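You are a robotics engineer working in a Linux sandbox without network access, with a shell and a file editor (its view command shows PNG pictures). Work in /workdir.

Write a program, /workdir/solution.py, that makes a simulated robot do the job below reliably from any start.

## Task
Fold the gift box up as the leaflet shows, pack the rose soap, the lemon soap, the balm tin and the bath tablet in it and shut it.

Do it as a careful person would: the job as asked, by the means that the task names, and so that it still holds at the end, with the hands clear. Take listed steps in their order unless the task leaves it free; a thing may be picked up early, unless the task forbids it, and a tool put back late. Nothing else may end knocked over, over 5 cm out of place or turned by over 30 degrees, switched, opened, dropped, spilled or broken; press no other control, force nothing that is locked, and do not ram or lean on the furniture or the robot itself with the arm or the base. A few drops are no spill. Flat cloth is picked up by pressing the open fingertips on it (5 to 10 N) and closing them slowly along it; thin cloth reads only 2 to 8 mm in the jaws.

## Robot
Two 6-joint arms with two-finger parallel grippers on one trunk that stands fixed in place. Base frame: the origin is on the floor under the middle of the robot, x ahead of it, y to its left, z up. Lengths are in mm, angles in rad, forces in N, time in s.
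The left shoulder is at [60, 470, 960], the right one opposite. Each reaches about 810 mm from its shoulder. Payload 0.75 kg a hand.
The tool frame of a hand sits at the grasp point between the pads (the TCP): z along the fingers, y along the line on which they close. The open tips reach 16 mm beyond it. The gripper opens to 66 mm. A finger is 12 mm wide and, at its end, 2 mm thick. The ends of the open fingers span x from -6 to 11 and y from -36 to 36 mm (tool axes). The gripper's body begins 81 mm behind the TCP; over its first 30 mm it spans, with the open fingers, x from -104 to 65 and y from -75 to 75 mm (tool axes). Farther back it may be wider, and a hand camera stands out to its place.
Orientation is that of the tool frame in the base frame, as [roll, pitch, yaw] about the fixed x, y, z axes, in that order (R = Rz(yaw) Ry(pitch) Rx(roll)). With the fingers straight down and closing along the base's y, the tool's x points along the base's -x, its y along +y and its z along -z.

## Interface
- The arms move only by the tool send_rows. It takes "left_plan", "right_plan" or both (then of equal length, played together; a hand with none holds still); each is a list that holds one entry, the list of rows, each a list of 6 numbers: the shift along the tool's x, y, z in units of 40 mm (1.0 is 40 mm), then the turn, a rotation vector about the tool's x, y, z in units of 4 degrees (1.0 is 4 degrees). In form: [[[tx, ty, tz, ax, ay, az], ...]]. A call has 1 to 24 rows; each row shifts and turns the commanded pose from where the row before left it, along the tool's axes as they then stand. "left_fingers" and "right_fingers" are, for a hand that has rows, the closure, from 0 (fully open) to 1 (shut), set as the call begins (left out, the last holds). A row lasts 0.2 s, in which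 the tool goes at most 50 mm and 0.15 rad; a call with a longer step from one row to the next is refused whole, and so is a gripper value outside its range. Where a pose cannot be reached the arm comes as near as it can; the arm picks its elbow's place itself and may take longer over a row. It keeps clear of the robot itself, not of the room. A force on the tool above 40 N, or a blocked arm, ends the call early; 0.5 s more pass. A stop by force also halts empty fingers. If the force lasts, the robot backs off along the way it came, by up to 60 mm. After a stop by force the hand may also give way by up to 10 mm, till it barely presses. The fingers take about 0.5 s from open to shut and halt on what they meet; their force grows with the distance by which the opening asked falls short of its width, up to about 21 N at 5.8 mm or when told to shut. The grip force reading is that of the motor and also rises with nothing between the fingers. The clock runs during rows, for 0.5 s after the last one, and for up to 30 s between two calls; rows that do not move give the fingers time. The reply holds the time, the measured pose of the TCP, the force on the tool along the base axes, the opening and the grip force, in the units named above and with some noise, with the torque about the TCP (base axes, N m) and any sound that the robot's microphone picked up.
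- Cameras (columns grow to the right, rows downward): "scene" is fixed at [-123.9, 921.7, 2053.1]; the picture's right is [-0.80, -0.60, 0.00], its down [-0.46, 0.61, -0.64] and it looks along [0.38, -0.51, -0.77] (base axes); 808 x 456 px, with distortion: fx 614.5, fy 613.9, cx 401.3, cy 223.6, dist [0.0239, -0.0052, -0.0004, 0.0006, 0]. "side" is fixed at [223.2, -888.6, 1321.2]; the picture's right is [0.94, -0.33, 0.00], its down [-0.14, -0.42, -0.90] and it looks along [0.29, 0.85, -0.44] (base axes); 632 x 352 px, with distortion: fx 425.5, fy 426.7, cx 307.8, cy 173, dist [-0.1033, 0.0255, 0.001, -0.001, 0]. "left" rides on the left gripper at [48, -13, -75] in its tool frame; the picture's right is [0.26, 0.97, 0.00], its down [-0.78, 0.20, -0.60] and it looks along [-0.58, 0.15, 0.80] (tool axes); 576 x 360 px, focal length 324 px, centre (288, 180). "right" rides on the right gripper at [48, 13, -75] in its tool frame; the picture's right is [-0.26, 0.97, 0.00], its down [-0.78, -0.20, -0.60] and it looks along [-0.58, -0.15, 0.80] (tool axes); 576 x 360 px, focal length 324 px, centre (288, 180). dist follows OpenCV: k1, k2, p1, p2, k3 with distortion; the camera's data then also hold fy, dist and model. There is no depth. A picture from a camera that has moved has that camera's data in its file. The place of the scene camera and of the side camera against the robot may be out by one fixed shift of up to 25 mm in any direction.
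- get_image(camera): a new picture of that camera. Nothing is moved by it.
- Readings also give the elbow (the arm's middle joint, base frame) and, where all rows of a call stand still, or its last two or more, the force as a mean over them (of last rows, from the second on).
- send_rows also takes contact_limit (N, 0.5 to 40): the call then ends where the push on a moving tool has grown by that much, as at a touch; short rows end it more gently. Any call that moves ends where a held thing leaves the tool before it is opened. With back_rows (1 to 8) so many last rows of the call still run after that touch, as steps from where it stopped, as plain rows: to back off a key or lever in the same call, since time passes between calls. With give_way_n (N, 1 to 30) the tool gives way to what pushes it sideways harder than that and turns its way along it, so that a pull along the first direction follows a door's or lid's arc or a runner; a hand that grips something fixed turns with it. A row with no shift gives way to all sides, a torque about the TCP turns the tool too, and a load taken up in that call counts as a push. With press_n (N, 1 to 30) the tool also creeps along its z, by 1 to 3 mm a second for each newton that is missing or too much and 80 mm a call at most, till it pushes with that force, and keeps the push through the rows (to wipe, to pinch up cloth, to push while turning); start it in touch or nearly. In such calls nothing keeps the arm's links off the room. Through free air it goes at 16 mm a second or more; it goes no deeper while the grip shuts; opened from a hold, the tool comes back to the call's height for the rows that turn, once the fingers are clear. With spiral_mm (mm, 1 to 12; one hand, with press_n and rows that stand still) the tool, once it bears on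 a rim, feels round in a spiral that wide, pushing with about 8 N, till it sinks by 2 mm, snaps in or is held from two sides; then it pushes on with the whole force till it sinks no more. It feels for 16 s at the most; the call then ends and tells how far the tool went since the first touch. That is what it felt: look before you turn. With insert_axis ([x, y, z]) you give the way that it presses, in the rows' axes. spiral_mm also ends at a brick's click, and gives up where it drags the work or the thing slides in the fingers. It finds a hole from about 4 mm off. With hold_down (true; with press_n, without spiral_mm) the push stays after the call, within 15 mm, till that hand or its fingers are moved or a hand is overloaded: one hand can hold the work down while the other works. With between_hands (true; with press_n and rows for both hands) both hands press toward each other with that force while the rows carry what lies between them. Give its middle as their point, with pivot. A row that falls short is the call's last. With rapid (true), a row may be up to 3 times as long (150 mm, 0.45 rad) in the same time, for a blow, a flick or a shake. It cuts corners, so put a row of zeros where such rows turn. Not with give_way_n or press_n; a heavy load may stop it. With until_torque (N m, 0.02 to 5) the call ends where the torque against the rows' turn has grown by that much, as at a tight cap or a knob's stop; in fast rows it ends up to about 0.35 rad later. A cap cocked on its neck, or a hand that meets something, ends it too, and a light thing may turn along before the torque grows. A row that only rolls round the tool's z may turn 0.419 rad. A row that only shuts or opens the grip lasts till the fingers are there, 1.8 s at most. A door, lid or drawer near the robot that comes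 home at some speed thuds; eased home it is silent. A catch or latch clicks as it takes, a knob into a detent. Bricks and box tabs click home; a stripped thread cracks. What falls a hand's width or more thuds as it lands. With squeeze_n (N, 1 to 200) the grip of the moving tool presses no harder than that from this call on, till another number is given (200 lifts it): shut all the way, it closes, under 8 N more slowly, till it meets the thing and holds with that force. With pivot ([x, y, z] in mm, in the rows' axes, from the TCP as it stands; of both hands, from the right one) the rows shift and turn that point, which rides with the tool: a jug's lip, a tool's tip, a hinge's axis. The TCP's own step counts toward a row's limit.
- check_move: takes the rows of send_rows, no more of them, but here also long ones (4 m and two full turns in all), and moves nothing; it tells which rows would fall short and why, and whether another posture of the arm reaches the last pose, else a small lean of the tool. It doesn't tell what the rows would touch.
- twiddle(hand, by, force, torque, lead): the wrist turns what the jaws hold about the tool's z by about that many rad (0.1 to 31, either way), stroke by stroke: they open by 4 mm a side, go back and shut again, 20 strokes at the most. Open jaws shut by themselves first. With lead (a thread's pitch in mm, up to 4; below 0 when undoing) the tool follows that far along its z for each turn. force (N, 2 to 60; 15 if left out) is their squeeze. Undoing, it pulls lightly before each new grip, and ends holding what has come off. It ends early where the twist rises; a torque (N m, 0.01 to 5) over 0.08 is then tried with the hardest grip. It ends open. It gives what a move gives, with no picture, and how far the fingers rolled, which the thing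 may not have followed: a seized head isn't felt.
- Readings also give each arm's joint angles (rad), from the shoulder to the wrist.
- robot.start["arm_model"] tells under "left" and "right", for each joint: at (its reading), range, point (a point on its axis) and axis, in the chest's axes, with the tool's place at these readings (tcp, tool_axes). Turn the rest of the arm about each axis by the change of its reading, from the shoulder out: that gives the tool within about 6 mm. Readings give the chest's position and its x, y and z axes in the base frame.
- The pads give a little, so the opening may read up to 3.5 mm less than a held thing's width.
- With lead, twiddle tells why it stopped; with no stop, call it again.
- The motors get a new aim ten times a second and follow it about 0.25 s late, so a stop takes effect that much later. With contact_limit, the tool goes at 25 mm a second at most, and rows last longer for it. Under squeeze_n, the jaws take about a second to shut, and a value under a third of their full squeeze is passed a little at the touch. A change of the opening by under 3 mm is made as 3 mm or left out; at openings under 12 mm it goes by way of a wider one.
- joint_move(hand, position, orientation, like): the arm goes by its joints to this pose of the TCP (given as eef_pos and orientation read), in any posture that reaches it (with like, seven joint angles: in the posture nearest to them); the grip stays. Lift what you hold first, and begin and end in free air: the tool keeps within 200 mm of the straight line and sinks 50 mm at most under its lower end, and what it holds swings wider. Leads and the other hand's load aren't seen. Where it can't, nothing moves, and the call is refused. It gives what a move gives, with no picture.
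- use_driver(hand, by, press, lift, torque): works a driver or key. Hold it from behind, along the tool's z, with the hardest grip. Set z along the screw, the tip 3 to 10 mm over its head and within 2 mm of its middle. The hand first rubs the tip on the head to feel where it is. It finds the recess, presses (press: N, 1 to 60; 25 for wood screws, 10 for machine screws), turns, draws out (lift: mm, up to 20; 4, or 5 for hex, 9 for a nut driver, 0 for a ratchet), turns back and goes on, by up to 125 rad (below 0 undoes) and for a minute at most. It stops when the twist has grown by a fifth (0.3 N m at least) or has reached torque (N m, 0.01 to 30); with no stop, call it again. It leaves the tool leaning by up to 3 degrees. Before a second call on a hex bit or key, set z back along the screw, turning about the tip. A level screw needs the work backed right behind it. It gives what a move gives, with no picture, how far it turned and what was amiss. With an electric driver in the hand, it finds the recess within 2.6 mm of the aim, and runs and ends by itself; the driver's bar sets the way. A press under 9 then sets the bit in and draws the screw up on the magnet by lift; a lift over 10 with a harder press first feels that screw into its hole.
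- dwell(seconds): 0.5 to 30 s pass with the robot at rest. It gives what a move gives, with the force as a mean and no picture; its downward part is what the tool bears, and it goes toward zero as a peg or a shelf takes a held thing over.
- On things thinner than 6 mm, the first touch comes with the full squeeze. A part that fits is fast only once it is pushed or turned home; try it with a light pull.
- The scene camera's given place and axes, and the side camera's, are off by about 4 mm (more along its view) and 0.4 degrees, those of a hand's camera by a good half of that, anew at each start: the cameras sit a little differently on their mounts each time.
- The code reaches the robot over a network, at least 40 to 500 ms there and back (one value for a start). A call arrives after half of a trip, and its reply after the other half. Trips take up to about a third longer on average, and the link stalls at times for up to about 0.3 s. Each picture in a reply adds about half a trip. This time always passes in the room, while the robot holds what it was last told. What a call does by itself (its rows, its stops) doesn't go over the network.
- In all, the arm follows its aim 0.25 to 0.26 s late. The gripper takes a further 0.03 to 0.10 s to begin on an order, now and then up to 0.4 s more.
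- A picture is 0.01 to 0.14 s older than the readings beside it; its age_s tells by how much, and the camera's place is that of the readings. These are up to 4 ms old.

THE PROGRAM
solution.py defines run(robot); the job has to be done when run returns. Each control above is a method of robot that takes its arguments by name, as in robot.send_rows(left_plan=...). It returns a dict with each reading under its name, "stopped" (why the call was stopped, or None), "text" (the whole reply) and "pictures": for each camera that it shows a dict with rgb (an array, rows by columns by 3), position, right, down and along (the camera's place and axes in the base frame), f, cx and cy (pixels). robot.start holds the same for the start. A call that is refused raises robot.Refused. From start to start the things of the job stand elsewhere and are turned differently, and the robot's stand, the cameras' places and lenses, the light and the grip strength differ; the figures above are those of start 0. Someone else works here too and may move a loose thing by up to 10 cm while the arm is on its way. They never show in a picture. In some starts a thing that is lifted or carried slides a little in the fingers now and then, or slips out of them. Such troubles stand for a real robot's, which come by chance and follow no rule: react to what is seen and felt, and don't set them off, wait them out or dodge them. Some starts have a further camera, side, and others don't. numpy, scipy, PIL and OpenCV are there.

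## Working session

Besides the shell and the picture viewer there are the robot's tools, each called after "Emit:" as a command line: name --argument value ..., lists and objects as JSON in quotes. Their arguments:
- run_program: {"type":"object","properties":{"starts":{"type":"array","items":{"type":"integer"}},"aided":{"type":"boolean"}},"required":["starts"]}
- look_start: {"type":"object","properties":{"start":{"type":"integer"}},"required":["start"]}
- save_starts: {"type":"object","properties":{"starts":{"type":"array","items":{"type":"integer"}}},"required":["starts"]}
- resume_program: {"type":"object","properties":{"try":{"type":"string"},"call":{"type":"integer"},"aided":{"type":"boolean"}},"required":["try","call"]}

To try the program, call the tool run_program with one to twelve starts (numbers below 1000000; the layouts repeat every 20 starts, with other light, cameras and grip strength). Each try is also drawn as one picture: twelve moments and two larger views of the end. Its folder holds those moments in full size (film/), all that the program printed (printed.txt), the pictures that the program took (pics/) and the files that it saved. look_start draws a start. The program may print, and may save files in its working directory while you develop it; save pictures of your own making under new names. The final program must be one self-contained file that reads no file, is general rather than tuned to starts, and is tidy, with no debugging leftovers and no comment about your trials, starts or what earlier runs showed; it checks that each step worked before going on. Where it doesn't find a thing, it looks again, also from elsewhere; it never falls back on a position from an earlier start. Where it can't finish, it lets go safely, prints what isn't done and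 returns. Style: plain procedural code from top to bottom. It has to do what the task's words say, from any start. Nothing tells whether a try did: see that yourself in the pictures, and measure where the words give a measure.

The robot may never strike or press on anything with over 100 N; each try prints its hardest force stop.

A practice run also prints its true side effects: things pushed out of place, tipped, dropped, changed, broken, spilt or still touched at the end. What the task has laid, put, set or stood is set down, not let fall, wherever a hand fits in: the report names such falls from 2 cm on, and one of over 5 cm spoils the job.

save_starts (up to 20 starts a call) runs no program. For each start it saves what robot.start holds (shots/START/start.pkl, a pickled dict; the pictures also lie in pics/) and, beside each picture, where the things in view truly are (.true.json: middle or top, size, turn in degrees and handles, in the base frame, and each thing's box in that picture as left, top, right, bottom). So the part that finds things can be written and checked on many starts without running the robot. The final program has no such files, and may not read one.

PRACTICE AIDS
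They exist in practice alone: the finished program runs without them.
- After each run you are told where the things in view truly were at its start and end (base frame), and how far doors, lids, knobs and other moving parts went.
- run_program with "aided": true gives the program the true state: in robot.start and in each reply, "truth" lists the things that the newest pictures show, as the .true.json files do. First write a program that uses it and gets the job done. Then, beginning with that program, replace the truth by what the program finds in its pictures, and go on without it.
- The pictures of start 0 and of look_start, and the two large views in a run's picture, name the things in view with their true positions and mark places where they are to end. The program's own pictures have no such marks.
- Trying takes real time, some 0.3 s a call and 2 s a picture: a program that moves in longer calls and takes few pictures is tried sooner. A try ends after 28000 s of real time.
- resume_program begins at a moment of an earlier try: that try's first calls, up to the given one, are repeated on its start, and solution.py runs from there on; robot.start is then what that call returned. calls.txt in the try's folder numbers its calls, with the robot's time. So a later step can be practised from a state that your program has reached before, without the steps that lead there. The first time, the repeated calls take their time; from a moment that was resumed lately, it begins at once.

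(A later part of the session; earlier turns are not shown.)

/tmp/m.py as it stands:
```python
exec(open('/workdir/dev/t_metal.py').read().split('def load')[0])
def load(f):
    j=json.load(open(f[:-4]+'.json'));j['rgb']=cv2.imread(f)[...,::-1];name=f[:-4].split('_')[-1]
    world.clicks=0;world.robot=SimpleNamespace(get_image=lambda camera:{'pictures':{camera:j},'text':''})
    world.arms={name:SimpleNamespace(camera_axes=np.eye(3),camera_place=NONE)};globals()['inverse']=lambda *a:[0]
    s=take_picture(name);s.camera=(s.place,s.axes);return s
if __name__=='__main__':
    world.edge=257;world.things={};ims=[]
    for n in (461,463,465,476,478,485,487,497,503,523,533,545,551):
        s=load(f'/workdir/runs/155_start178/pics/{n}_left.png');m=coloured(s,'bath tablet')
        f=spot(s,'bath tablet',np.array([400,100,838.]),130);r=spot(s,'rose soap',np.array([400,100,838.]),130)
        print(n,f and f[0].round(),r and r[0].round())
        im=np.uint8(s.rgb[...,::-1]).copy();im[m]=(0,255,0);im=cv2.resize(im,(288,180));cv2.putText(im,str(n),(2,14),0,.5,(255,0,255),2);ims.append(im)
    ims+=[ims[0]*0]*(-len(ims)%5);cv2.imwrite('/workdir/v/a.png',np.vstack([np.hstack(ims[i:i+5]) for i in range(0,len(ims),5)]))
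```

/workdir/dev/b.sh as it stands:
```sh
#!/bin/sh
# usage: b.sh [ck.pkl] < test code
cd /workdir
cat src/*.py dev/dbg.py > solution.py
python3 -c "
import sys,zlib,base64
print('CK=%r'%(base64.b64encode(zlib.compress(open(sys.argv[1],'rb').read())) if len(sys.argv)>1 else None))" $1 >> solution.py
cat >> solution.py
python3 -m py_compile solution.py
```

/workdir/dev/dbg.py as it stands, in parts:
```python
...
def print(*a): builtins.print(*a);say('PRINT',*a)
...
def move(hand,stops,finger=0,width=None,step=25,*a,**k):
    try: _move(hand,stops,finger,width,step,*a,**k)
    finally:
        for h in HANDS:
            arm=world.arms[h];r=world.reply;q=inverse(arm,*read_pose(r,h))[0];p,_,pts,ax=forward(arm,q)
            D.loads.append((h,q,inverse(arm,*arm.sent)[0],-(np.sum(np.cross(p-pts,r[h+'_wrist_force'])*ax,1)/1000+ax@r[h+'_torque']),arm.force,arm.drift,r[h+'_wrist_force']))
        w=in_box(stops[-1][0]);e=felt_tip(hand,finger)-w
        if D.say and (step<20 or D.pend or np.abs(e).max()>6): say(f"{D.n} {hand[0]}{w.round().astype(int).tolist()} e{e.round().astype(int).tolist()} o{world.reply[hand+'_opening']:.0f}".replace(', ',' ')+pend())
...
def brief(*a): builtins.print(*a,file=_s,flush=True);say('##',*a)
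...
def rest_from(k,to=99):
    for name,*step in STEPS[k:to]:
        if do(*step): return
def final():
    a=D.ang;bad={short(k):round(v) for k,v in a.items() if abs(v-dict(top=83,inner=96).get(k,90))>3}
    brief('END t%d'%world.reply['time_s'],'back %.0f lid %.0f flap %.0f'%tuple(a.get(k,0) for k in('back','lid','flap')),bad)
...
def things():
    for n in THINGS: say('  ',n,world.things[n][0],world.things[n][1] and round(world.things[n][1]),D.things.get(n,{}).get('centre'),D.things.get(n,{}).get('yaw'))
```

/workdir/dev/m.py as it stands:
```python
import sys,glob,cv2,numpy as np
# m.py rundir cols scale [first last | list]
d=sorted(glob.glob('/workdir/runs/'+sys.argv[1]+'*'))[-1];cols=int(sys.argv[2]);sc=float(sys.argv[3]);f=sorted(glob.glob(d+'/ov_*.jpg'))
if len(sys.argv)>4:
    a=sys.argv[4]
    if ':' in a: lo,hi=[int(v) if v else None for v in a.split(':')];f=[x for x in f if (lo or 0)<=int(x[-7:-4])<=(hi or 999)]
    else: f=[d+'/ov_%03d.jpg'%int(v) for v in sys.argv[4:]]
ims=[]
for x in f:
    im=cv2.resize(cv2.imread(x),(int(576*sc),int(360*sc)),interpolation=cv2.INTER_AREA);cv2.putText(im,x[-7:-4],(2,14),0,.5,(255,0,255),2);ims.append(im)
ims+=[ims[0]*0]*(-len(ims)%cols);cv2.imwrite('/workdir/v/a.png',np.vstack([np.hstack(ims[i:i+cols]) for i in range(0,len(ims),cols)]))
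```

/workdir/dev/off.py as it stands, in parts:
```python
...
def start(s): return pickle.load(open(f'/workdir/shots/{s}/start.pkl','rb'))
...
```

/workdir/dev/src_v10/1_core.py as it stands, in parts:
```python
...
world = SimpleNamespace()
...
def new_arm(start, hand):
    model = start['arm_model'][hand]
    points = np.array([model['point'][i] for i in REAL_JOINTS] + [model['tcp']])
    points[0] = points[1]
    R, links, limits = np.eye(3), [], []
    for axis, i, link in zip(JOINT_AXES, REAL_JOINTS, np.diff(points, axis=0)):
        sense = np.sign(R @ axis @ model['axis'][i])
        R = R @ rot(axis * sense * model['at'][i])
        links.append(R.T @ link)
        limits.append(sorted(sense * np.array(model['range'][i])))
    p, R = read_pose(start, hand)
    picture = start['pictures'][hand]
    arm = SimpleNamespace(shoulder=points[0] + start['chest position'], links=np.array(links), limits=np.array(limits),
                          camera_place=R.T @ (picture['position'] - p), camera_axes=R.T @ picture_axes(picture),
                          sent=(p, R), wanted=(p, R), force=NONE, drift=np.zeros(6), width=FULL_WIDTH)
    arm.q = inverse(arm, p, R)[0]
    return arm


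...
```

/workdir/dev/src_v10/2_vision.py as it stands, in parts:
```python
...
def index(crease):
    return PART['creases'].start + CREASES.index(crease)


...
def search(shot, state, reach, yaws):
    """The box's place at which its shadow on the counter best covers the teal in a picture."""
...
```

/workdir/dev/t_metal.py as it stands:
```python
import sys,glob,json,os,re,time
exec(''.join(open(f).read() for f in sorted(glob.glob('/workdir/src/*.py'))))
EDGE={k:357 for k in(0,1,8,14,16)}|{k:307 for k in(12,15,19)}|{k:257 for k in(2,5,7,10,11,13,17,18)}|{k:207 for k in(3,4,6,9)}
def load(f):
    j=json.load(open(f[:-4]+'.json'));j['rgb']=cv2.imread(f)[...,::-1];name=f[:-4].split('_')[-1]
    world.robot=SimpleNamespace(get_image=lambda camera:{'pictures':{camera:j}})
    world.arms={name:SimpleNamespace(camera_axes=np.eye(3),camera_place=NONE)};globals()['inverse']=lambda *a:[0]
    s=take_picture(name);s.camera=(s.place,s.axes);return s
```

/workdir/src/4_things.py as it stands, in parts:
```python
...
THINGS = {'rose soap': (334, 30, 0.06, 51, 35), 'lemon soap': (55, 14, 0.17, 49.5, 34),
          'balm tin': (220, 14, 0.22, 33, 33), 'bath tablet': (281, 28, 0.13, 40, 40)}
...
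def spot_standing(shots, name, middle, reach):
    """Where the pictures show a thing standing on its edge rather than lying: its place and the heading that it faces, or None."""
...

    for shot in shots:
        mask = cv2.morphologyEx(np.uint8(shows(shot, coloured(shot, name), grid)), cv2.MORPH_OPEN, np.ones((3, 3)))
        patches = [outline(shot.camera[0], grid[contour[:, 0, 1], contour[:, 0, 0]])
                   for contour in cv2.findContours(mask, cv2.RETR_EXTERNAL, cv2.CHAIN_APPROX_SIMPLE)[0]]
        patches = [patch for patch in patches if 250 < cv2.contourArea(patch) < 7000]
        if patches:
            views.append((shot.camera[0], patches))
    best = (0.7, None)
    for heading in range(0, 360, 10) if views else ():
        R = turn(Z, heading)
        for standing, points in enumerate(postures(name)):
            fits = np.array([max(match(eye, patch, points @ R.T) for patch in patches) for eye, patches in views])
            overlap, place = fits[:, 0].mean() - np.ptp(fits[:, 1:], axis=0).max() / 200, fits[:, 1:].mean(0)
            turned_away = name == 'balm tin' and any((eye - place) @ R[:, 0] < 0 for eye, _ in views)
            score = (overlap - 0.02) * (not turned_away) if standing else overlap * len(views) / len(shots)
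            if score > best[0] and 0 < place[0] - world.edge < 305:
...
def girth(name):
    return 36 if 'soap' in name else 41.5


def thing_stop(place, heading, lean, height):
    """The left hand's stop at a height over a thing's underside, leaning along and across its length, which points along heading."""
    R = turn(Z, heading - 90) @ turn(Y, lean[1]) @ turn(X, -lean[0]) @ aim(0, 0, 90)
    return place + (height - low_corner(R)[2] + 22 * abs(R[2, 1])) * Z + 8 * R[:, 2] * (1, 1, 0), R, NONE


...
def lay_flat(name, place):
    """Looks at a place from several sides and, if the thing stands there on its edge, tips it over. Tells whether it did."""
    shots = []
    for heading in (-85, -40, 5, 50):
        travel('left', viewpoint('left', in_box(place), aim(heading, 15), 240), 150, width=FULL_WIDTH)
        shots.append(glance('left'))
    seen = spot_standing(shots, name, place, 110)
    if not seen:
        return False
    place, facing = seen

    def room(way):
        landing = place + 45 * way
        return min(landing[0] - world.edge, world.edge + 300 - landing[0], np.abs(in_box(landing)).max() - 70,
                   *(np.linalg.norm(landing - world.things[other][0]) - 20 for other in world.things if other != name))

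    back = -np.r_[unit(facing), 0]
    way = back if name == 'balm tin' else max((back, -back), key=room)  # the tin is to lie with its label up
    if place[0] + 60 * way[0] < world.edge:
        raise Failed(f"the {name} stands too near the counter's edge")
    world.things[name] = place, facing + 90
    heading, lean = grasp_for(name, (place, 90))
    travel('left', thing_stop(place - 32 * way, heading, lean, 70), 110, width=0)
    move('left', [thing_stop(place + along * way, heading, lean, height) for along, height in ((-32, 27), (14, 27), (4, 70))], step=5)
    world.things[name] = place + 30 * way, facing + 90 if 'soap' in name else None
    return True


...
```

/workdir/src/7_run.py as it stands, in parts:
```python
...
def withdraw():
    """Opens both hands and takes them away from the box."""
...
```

```bash
cd /workdir && cat dev/t_stand.py; echo ----; cat dev/t_lay.py; ls runs | sed 's/_start.*//' | uniq -c | tail -22
```

```text
import sys,glob,json,os,re,time
src=''.join(open(f).read() for f in sorted(glob.glob('/workdir/src/*.py'))).replace("    return best[1]\n\n\ndef find_edge","    return best\n\n\ndef find_edge")
exec(src)
EDGE={k:357 for k in(0,1,8,14,16)}|{k:307 for k in(12,15,19)}|{k:257 for k in(2,5,7,10,11,13,17,18)}|{k:207 for k in(3,4,6,9)}
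def load(f):
    j=json.load(open(f[:-4]+'.json'));j['rgb']=cv2.imread(f)[...,::-1];name=f[:-4].split('_')[-1]
    world.robot=SimpleNamespace(get_image=lambda camera:{'pictures':{camera:j}})
    world.arms={name:SimpleNamespace(camera_axes=np.eye(3),camera_place=NONE)};globals()['inverse']=lambda *a:[0]
    s=take_picture(name);s.camera=(s.place,s.axes);return s
def job(a):
    f,names=a;world.edge=EDGE[int(re.search(r'start(\d+)',f)[1])%20];s=load(f);out=[]
    mid=np.array([world.edge+130,250,838.])
    for n in names:
        sc,r=spot_standing(s,n,mid,400);fl=spot(s,n,mid,400)
        out.append((f,n,sc,r,fl))
    return out
if __name__=='__main__':
    from multiprocessing import Pool
    if sys.argv[1]=='pos':
        jobs=[(f,['balm tin']) for f in sorted(glob.glob('runs/134_start128/pics/*.png')) if 78<=int(os.path.basename(f)[:3])<=162]
        jobs+=[(f,['bath tablet']) for f in sorted(glob.glob('runs/134_start125/pics/*.png')) if 409<=int(os.path.basename(f)[:3])<=470]
        for o in Pool(6).map(job,jobs):
            f,n,sc,r,fl=o[0]
            if r or fl or sc>.8: print(f[-12:-4],n[:6],'%.2f'%sc,r and (r[0][:2].round().tolist(),round(r[1])),'flat',fl and fl[0][:2].round().tolist())
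    else:
        fs=[f for d in sys.argv[2:] for f in sorted(glob.glob(f'runs/{d}/pics/*.png')) if f.endswith(('left.png','scene.png'))];t=time.time();n=0
        for o in Pool(6).map(job,[(f,list(THINGS)) for f in fs]):
            for f,nm,sc,r,fl in o:
                if r: n+=1;print(f[9:17],f[-12:-4],nm[:6],'%.2f'%sc,r[0][:2].round().tolist(),round(r[1]),'flat',fl and fl[0][:2].round().tolist())
        print(len(fs),'pictures',n,time.time()-t)
----
def test(robot):
    D.say=1;D.ang={};D.box=None;D.things={};note(robot.start)
    for c in ('scene','left','right'): robot.get_image(camera=c)
    for h in HANDS:
        world.arms[h].width=robot.start[h+'_opening'];world.arms[h].force=NONE;take_over(h);settle(h)
    grip('left',66,squeeze_n=200);move('left',[here('left',60*Z)])
    if not D.box or 'gift box' not in D.things: robot.get_image(camera='scene')
    world.state[PART['box']][:2]=D.box[:2];world.state[PART['box']][3]=D.box[2]
    for n in THINGS:
        if n in D.things and D.things[n]['centre'][2]<853: world.things[n]=on_counter(*D.things[n]['centre'][:2]),(D.things[n]['yaw'] if 'soap' in n else None)
    if FOLDED:
        world.locked = dict(zip(FRONT, LOCKED)) | dict.fromkeys(('near', 'far', 'near front ear', 'far front ear'), 89)
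        expect(world.locked|{'near back ear':89,'far back ear':89,'back':22,'lid':19,'flap':51,'near wing':94,'far wing':94},3);unsettle()
    D.tries=1;things()
    try: find_things([NAME],200)
    finally: things()
    rest_from(*((11,12) if FOLDED else (1,2)));things();final()
_lf=lay_flat;_ss=spot_standing
def lay_flat(n,p): say('-- lay_flat',n,p);r=_lf(n,p);say('->',r,D.things.get(n,{}).get('centre'));return r
def spot_standing(sh,n,*a): r=_ss(sh,n,*a);say('   standing?',len(sh),n,r,D.things.get(n,{}).get('centre'));return r
      1 136
      1 137
      1 138
      2 139
      1 140
      1 141
     10 142
      2 143
      1 144
      1 145
      1 146
     10 147
      2 148
      1 149
      1 150
      1 151
     10 152
      1 153
     11 154
     10 155
      1 156
      4 157
```

```bash
cd /workdir && cat > dev/t_groups.py <<'E'
import glob,os,re,json,sys
src=''.join(open(f).read() for f in sorted(glob.glob('/workdir/src/*.py')))
exec(open('/tmp/m.py').read().split("if __name__")[0])
a=src.index('def spot_standing');b=src.index('def find_edge')
code=src[a:b].replace("best = (0.7, None)","best = (0.3, None)").replace("return best[1]","return best,len(views)")
exec(code)
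def groups(d):
    js={int(os.path.basename(f)[:-10]):f for f in glob.glob(d+'/pics/*_left.json')};ns=sorted(js);out=[]
    J={n:json.load(open(js[n])) for n in ns}
    for i in range(len(ns)-3):
        g=ns[i:i+4]
        if g[-1]-g[0]>9: continue
        P=np.array([J[n]['position'] for n in g]);A=np.array([J[n]['along'] for n in g])
        hit=P+A*((838-P[:,2])/A[:,2])[:,None];h=np.degrees(np.arctan2(A[:,1],A[:,0]))
        if np.ptp(hit,axis=0).max()<45 and (np.diff(h)>25).all() and (np.diff(h)<65).all() and np.ptp(P[:,2])<15: out.append((d,g,hit.mean(0)))
    return out
def job(a):
    d,g,hit=a;world.edge=EDGE[int(re.search(r'start(\d+)',d)[1])%20];world.things={}
    S=[load(f'{d}/pics/{n:03d}_left.png') for n in g]
    return d,g,hit,[(n,*spot_standing(S,n,hit,110)) for n in THINGS]
if __name__=='__main__':
    from multiprocessing import Pool
    ds=[d for d in sorted(glob.glob('runs/1[3-5]*_start*')) if int(d[5:8])>=136]
    G=[g for x in Pool(6).map(groups,ds) for g in x]
    for d,g,hit,r in Pool(6).map(job,G):
        print(d[5:],g[0],hit[:2].round(),' | '.join(f"{n[:3]+n[5:7]} v{v} {s:.2f} {'STAND '+str(p[0][:2].round())+str(p[1]) if p else 'flat'}" for n,(s,p),v in r if s>0.3))
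E
time python3 dev/t_groups.py
```

```text
real	0m1.666s
user	0m0.824s
sys	0m0.098s
```

```bash
cd /workdir && python3 - <<'E'
import json,numpy as np
for n in (432,434,436,438):
    j=json.load(open(f'runs/157_start166/pics/{n}_left.json'));P=np.array(j['position']);A=np.array(j['along'])
    print(n,P,A,P+A*(838-P[2])/A[2],np.degrees(np.arctan2(A[1],A[0])))
E
```

```text
432 [ 188.   444.4 1019.3] [ 0.2289 -0.7253 -0.6493] [251.91432312 241.87899276 838.        ] -72.48463999253103
434 [ 101.8  364.7 1018.8] [ 0.7075 -0.3395 -0.6199] [308.1494112  265.68144862 838.        ] -25.63442358281676
436 [  93.7  244.2 1020.3] [ 0.7597  0.2495 -0.6004] [324.3684044  319.95591272 838.        ] 18.181168654441787
438 [ 169.5  154.5 1018.7] [ 0.3702  0.706  -0.6037] [280.30858042 365.82052344 838.        ] 62.32916378377155
```

```bash
cd /workdir && sed -i 's/hit=P+A\*((838-P\[:,2\])\/A\[:,2\])\[:,None\]/hit=P+0.72*A*((838-P[:,2])\/A[:,2])[:,None];hit[:,2]=838/; s/max()<45/max()<70/' dev/t_groups.py && time python3 dev/t_groups.py
```

```text
140_start128 99 [509. 159.] balti v3 0.73 STAND [510. 160.]200
141_start125 429 [470. 270.] batta v4 0.78 STAND [456. 272.]160
142_start131 397 [448. 301.] rosso v4 0.48 flat | balti v3 0.39 flat | batta v4 0.54 flat
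142_start132 394 [477. 337.] rosso v4 0.85 flat | batta v4 0.90 flat
142_start132 407 [476. 335.] rosso v4 0.85 flat | batta v4 0.89 flat
142_start135 56 [494.  66.] rosso v3 0.67 STAND [553.  47.]170 | lem s v2 0.32 STAND [411.   4.]0 | balti v2 0.44 STAND [495. -26.]120
142_start136 428 [558. 288.] batta v4 0.58 flat
142_start138 427 [426. 338.] batta v3 0.30 STAND [342. 282.]40
142_start138 456 [424. 337.] batta v3 0.31 STAND [341. 282.]40
146_start138 442 [369. 341.] batta v4 0.75 flat
147_start142 52 [446. 232.] rosso v4 0.90 flat | balti v4 0.76 flat | batta v4 0.89 flat
147_start143 50 [411. 239.] rosso v4 0.63 flat | balti v3 0.31 STAND [414. 154.]210 | batta v4 0.37 STAND [316. 237.]0
147_start143 64 [412. 237.] rosso v4 0.73 flat | batta v4 0.38 STAND [316. 237.]0
147_start143 81 [464. 316.] rosso v4 0.94 flat
147_start146 46 [407. 139.] rosso v4 0.57 flat | lem s v2 0.36 STAND [322.  74.]10 | balti v4 0.35 flat | batta v4 0.71 flat
147_start146 59 [407. 140.] rosso v4 0.58 flat | lem s v2 0.36 STAND [321.  73.]10 | balti v4 0.34 flat | batta v4 0.72 flat
147_start149 403 [341. 300.] balti v3 0.47 flat | batta v4 0.65 STAND [369. 351.]10
147_start149 415 [341. 301.] balti v3 0.46 flat | batta v4 0.65 STAND [368. 351.]10
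152_start155 45 [413.  75.] rosso v4 0.44 flat | lem s v4 0.38 flat | balti v2 0.42 STAND [488. -15.]220 | batta v4 0.89 flat
152_start155 58 [412.  75.] rosso v4 0.36 flat | lem s v4 0.38 flat | balti v2 0.42 STAND [488. -15.]220 | batta v4 0.89 flat
152_start156 68 [454. 131.] lem s v4 0.87 flat
152_start156 435 [516. 345.] rosso v4 0.87 flat | balti v1 0.74 STAND [418. 277.]140 | batta v4 0.87 flat
154_start154 47 [457. 246.] rosso v4 0.72 flat | balti v3 0.32 flat | batta v4 0.87 flat
154_start154 60 [456. 246.] rosso v4 0.74 flat | balti v3 0.32 flat | batta v4 0.87 flat
154_start160 76 [445.  74.] lem s v4 0.32 flat
154_start166 495 [361. 357.] batta v4 0.85 STAND [346. 362.]0
154_start166 514 [379. 357.] batta v4 0.84 STAND [372. 354.]0
155_start171 58 [370. 179.] rosso v1 0.37 STAND [437. 270.]60 | lem s v4 0.48 flat | batta v2 0.50 STAND [373. 266.]110
155_start174 55 [531. 231.] rosso v4 0.82 flat | balti v3 0.48 flat | batta v4 0.81 flat
155_start174 468 [577. 288.] batta v4 0.82 STAND [558. 291.]0
155_start174 485 [533. 291.] batta v4 0.82 STAND [530. 290.]10
155_start174 501 [508. 290.] batta v4 0.82 STAND [503. 289.]10
155_start174 518 [482. 289.] batta v4 0.81 STAND [478. 288.]10
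155_start175 56 [495.  63.] rosso v4 0.34 flat | lem s v2 0.40 STAND [416.   2.]160 | balti v4 0.38 flat
155_start175 472 [511. 289.] batta v4 0.84 flat
155_start178 437 [427. 337.] batta v4 0.32 flat
155_start178 489 [374.  62.] batta v4 0.61 flat
155_start178 525 [428.  73.] rosso v4 0.83 flat | lem s v4 0.51 flat | batta v2 0.70 STAND [419. 151.]140
155_start178 557 [423.  71.] rosso v4 0.82 flat | lem s v4 0.56 flat | batta v4 0.85 flat
155_start178 566 [422.  71.] rosso v4 0.82 flat | lem s v4 0.57 flat | batta v4 0.85 flat
155_start179 47 [428.  77.] rosso v4 0.74 flat | lem s v4 0.41 flat | balti v3 0.41 flat | batta v4 0.75 flat
155_start179 60 [428.  78.] rosso v4 0.73 flat | lem s v4 0.40 flat | balti v3 0.40 flat | batta v4 0.75 flat
157_start142 53 [448. 231.] rosso v4 0.90 flat | balti v4 0.79 flat | batta v4 0.88 flat
157_start142 432 [412. 354.] rosso v4 0.91 flat | batta v4 0.89 flat
157_start166 432 [248. 299.] balti v4 0.63 STAND [257. 296.]180
157_start166 452 [262. 291.] balti v4 0.60 STAND [256. 296.]180 | batta v3 0.35 flat
157_start166 461 [263. 292.] balti v4 0.61 STAND [256. 296.]180 | batta v3 0.38 flat
157_start166 479 [251. 299.] balti v4 0.63 STAND [257. 296.]180
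157_start166 499 [262. 294.] balti v4 0.61 STAND [256. 296.]180 | batta v3 0.35 flat
157_start166 508 [264. 293.] balti v3 0.72 STAND [257. 297.]190 | batta v3 0.39 flat
157_start166 525 [248. 300.] balti v4 0.63 STAND [257. 296.]180
157_start166 545 [261. 294.] balti v4 0.62 STAND [256. 296.]180 | batta v3 0.34 flat
157_start166 554 [263. 293.] balti v4 0.61 STAND [256. 296.]180 | batta v3 0.38 flat
157_start174 420 [560. 303.] batta v4 0.85 flat
157_start174 433 [561. 303.] batta v4 0.86 flat
real	0m35.406s
user	1m6.648s
sys	0m2.747s
```

```bash
cd /workdir && python3 - <<'E'
import cv2,glob,numpy as np,os
rows=[]
for d,n in (('142_start135',56),('147_start149',403),('155_start174',468)):
    fs=[f for f in sorted(glob.glob(f'runs/{d}/pics/*_left.png')) if n<=int(os.path.basename(f)[:3])<=n+9][:4]
    rows.append(np.hstack([cv2.resize(cv2.imread(f),(384,240)) for f in fs]))
cv2.imwrite('v/a.png',np.vstack(rows))
E
grep -n "lay_flat\|standing" runs/155_start174/*.txt | head; sed -n '/^46[89]/,/^53/p' runs/155_start174/calls.txt | cut -c1-150 | head -5
```

```text
468 1041.0 s send_rows
469 1041.1 s get_image
470 1044.1 s send_rows
471 1044.1 s get_image
472 1049.9 s send_rows
```

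View /workdir/v/a.png

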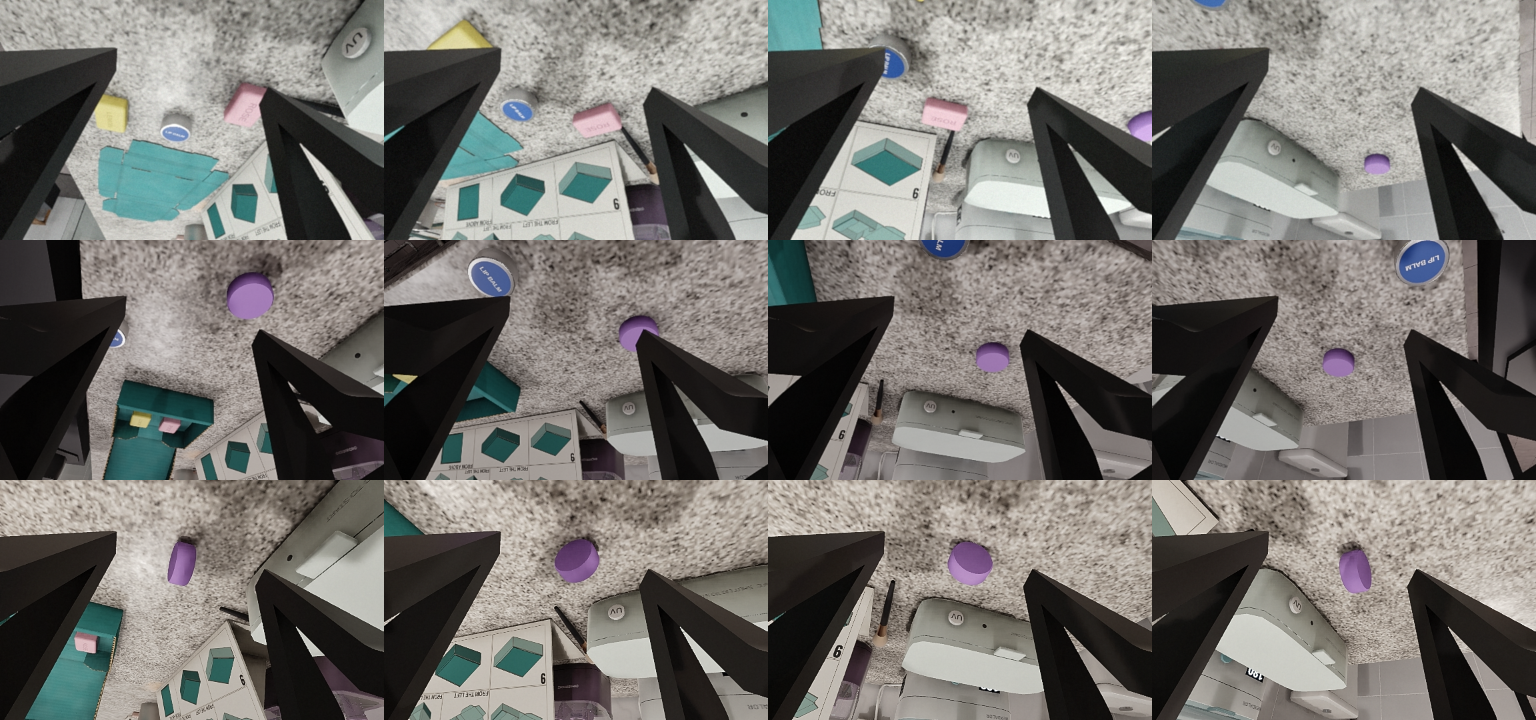

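```bash
cd /workdir && python3 - <<'E'
p='src/4_things.py';s=open(p).read()
s=s.replace("    best = (0.7, None)\n","    best = (0.55 if name == 'balm tin' and len(views) > 2 else 0.7, None)  # seen edge-on, its label is a mere sliver\n")
s=s.replace("""    move('left', [thing_stop(place + along * way, heading, lean, height) for along, height in ((-32, 27), (14, 27), (4, 70))], step=5)
""","""    top = girth(name) - 9
    move('left', [thing_stop(place + along * way, heading, lean, height) for along, height in ((-32, top), (14, top), (4, 70))], step=5)
""")
open(p,'w').write(s)
E
grep -n "def rest_from" -A22 dev/dbg.py; grep -n "^def run" -A30 dev/dbg.py; tail -3 runs/157_start166/calls.txt; ls runs/157_start166/*.pkl | tr '\n' ' '; grep -n "^42[0-9]" runs/157_start166/calls.txt
```

```text
80:def rest_from(k,to=99):
81-    for name,*step in STEPS[k:to]:
82-        if do(*step): return
83-def final():
84-    a=D.ang;bad={short(k):round(v) for k,v in a.items() if abs(v-dict(top=83,inner=96).get(k,90))>3}
85-    brief('END t%d'%world.reply['time_s'],'back %.0f lid %.0f flap %.0f'%tuple(a.get(k,0) for k in('back','lid','flap')),bad)
86-def test(robot):
87-    _run(robot);final()
88-def run(robot):
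89-    robot=Spy(robot);note(robot.start)
90-    try:
91-        if CK:
92-            w,D.n,D.ang,D.box=pickle.loads(zlib.decompress(base64.b64decode(CK)));vars(world).update(w);world.robot=robot;world.reply=robot.start
93-        test(robot)
94-    except Exception: brief(traceback.format_exc()[-900:]);peek('scene')
95-    pickle.dump(D.loads,open('loads.pkl','wb'))
96-    pickle.dump((vars(world).get('arms'),D.shots),open('shots.pkl','wb'))
97-def things():
98-    for n in THINGS: say('  ',n,world.things[n][0],world.things[n][1] and round(world.things[n][1]),D.things.get(n,{}).get('centre'),D.things.get(n,{}).get('yaw'))
88:def run(robot):
89-    robot=Spy(robot);note(robot.start)
90-    try:
91-        if CK:
92-            w,D.n,D.ang,D.box=pickle.loads(zlib.decompress(base64.b64decode(CK)));vars(world).update(w);world.robot=robot;world.reply=robot.start
93-        test(robot)
94-    except Exception: brief(traceback.format_exc()[-900:]);peek('scene')
95-    pickle.dump(D.loads,open('loads.pkl','wb'))
96-    pickle.dump((vars(world).get('arms'),D.shots),open('shots.pkl','wb'))
97-def things():
98-    for n in THINGS: say('  ',n,world.things[n][0],world.things[n][1] and round(world.things[n][1]),D.things.get(n,{}).get('centre'),D.things.get(n,{}).get('yaw'))
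508 1292.2 s send_rows
509 1297.1 s send_rows
510 1298.2 s send_rows
runs/157_start166/ck_1.pkl runs/157_start166/ck_10.pkl runs/157_start166/ck_11.pkl runs/157_start166/ck_12.pkl runs/157_start166/ck_2.pkl runs/157_start166/ck_3.pkl runs/157_start166/ck_4.pkl runs/157_start166/ck_5.pkl runs/157_start166/ck_6.pkl runs/157_start166/ck_7.pkl runs/157_start166/ck_8.pkl runs/157_start166/ck_9.pkl runs/157_start166/loads.pkl runs/157_start166/shots.pkl 420:420 1082.0 s send_rows
421:421 1082.4 s get_image
422:422 1088.6 s send_rows
423:423 1089.0 s get_image
424:424 1092.1 s send_rows
425:425 1092.5 s get_image
426:426 1097.8 s send_rows
427:427 1098.1 s get_image
428:428 1102.4 s send_rows
429:429 1102.8 s get_image
```

```bash
cd /workdir && cat src/*.py > dev/clean_v11.py && sh dev/b.sh runs/157_start166/ck_12.pkl <<'E'
_lf=lay_flat;_ss=spot_standing
def lay_flat(n,p):
    r=_lf(n,p);brief('lay_flat',n,p.round(),r,D.things.get(n,{}).get('centre'));return r
def test(robot):
    rest_from(11);withdraw();final()
E
grep -n "tries" dev/dbg.py | head -4
```

```text
66:_s=open('sum.txt','w');D.c=[];D.tries=3
78:    D.c=[];n=D.n;r=_do(place,step,arguments,D.tries);k=[i for i,s in enumerate(STEPS) if s[2] is step and s[3]==arguments][0]
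```

Emit:
resume_program --try "157_start166" --call 510 --aided true

```text
start 166: the program ran to its end; ended at 1512 s after 78 calls; force stops 0; side effects: none; picture: runs/158_start166/film.png
truly, at the start (base frame, mm): gift box middle [366.0, -205.0, 839.0], turned -176.0 degrees; rose soap middle [400.0, 134.0, 847.0], turned -86.0 degrees; gift box inside top [366.0, -207.0, 841.0], turned -176.0 degrees; lemon soap middle [323.0, 42.0, 847.0], turned -84.0 degrees; balm tin middle [392.0, 39.0, 847.0], turned 3.0 degrees; bath tablet middle [321.0, 109.0, 847.0], turned 4.0 degrees; gift box right side middle [268.0, -212.0, 839.0], turned to 0.0 degrees (shut 90.0, open 0.0); gift box right front ear middle [261.0, -107.0, 839.0], turned to -0.0 degrees (shut 90.0, open 0.0); gift box front wall middle [359.0, -102.0, 839.0], turned to -0.0 degrees (shut 90.0, open 0.0); gift box wall top middle [357.0, -77.0, 839.0], turned to 0.0 degrees (shut 90.0, open 0.0); gift box inner wall middle [355.0, -53.0, 839.0], turned to 0.0 degrees (shut 90.0, open 0.0); gift box right back ear middle [276.0, -314.0, 839.0], turned to 0.0 degrees (shut 90.0, open 0.0); gift box back wall middle [374.0, -308.0, 839.0], turned to -0.0 degrees (shut 90.0, open 0.0); gift box left side middle [464.0, -198.0, 839.0], turned to 0.0 degrees (shut 90.0, open 0.0); gift box left front ear middle [456.0, -93.0, 839.0], turned to -0.0 degrees (shut 90.0, open 0.0); gift box leaflet middle [586.0, -116.0, 977.0], turned -90.0 degrees
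truly, at the end (base frame, mm): gift box middle [335.0, 61.0, 839.0], turned -179.0 degrees; rose soap middle [365.0, 30.0, 850.0], turned -88.0 degrees; gift box inside top [335.0, 59.0, 841.0], turned -179.0 degrees; lemon soap middle [308.0, 26.0, 850.0], turned -88.0 degrees; balm tin middle [302.0, 85.0, 850.0], turned -1.0 degrees; bath tablet middle [364.0, 88.0, 850.0], turned 8.0 degrees; wax pot's bail middle [525.0, -530.0, 899.0], turned to -0.0 degrees (shut 0.0, open 180.0); gift box wall top middle [333.0, 139.0, 883.0], turned to 88.1 degrees (shut 90.0, open 0.0); UV steriliser lid middle [549.0, 270.0, 905.0], turned to -0.0 degrees (shut 0.0, open 105.0); gift box right front ear middle [284.0, 138.0, 861.0], turned to 89.5 degrees (shut 90.0, open 0.0); gift box front wall middle [333.0, 143.0, 861.0], turned to 89.4 degrees (shut 90.0, open 0.0); gift box inner wall middle [334.0, 136.0, 861.0], turned to 92.5 degrees (shut 90.0, open 0.0); wax pot middle [560.0, -530.0, 871.0], turned -90.0 degrees; gift box lid flap middle [334.0, 131.0, 865.0], turned to 84.9 degrees (shut 90.0, open 0.0); spectacles middle [580.0, -400.0, 848.0], turned -90.0 degrees; gift box left front ear middle [383.0, 140.0, 861.0], turned to 89.5 degrees (shut 90.0, open 0.0)
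truly, parts that move: gift box right side turns from 90 (shut) to 0 (open) degrees: 0 at the start, 0 to 157.2 on the way, 89.1 at the end; gift box right front ear turns from 90 (shut) to 0 (open) degrees: -0 at the start, -66.8 to 166.9 on the way, 89.5 at the end; gift box front wall turns from 90 (shut) to 0 (open) degrees: -0 at the start, -0 to 90.7 on the way, 89.4 at the end; gift box wall top turns from 90 (shut) to 0 (open) degrees: 0 at the start, -0.1 to 116.2 on the way, 88.1 at the end; gift box inner wall turns from 90 (shut) to 0 (open) degrees: 0 at the start, 0 to 106.9 on the way, 92.5 at the end; gift box right back ear turns from 90 (shut) to 0 (open) degrees: 0 at the start, -60.1 to 165.5 on the way, 89.3 at the end; gift box back wall turns from 90 (shut) to 0 (open) degrees: -0 at the start, -1.4 to 90.6 on the way, 86.8 at the end; gift box left side turns from 90 (shut) to 0 (open) degrees: 0 at the start, 0 to 159.7 on the way, 88.8 at the end
```

```bash
cd /workdir && cat runs/158_start166/sum.txt; cp dev/clean_v11.py solution.py; python3 -m py_compile solution.py; diff dev/clean_v10.py dev/clean_v11.py; python3 -m pyflakes solution.py 2>&1 | head
```

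```text
lay_flat balm tin [239. 293. 837.] True [271.0, 291.0, 847.0]
11@549:ppp
12@585:UP
END t1512 back 87 lid 93 flap 85 {'back': 87, 'inner': 93, 'top': 88, 'flap': 85, 'fw': 94}
852c852
<     best = (0.7, None)
---
>     best = (0.55 if name == 'balm tin' and len(views) > 2 else 0.7, None)  # seen edge-on, its label is a mere sliver
978c978,979
<     move('left', [thing_stop(place + along * way, heading, lean, height) for along, height in ((-32, 27), (14, 27), (4, 70))], step=5)
---
>     top = girth(name) - 9
>     move('left', [thing_stop(place + along * way, heading, lean, height) for along, height in ((-32, top), (14, top), (4, 70))], step=5)
1031c1032
<     """Tries once to set a thing down at goal (place, heading), carrying it no higher than it must, and notes where it ends."""
---
>     """Tries once to set a thing down at goal (place, heading), carrying it no higher than it must. Notes it there if that worked."""
1036,1037c1037,1042
<     way = [thing_stop(place, heading, lean, 3 + clearance), thing_stop(*goal, lean, 3 + clearance - (goal[0] - place)[2]),
<            thing_stop(*goal, lean, 14), thing_stop(*goal, lean, 2)]
---
> 
>     def stop(share, height):
>         return thing_stop(place + share * (goal[0] - place) * (1, 1, 0), heading + share * (goal[1] - heading), lean, 3 + height)
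> 
>     outside = max(share for share in np.linspace(0, 1, 30) if not share or np.abs(in_box(stop(share, 0)[0])[:2]).max() > 130)
>     down = thing_stop(*goal, lean, 2)
1039,1040c1044,1048
<         move('left', way, step=20, rest=1, slip_ends=True)
<         landed = felt_tip('left')[2] < in_box(way[-1][0])[2] + 11
---
>         move('left', [stop(0, min(clearance, 36)), stop(outside, clearance)], step=20, slip_ends=True)
>         if world.reply['left_opening'] < size - 0.7:  # it has slid toward the fingertips and would catch on the wall
>             clearance += 11
>         move('left', [stop(outside, clearance), stop(1, clearance), thing_stop(*goal, lean, 14), down], step=20, rest=1, slip_ends=True)
>         landed = felt_tip('left')[2] < in_box(down[0])[2] + 11
1045c1053
<         move('left', [here('left', clearance * Z), way[0], thing_stop(place, heading, lean, 2)], step=12, rest=1)
---
>         move('left', [here('left', clearance * Z), stop(0, clearance), stop(0, -1)], step=12, rest=1)
1050,1051d1057
<     else:
<         find_things([name], (place + goal[0])[1] / 2)
1743c1749,1750
<     for _ in range(12):
---
>     home = box_frame()[1][:2]
>     for _ in range(14):
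1745a1753,1755
>         if np.linalg.norm(box_frame()[1][:2] - home) > 25:
>             carry(home, 12)
>             continue
python3.13: No module named pyflakes
```

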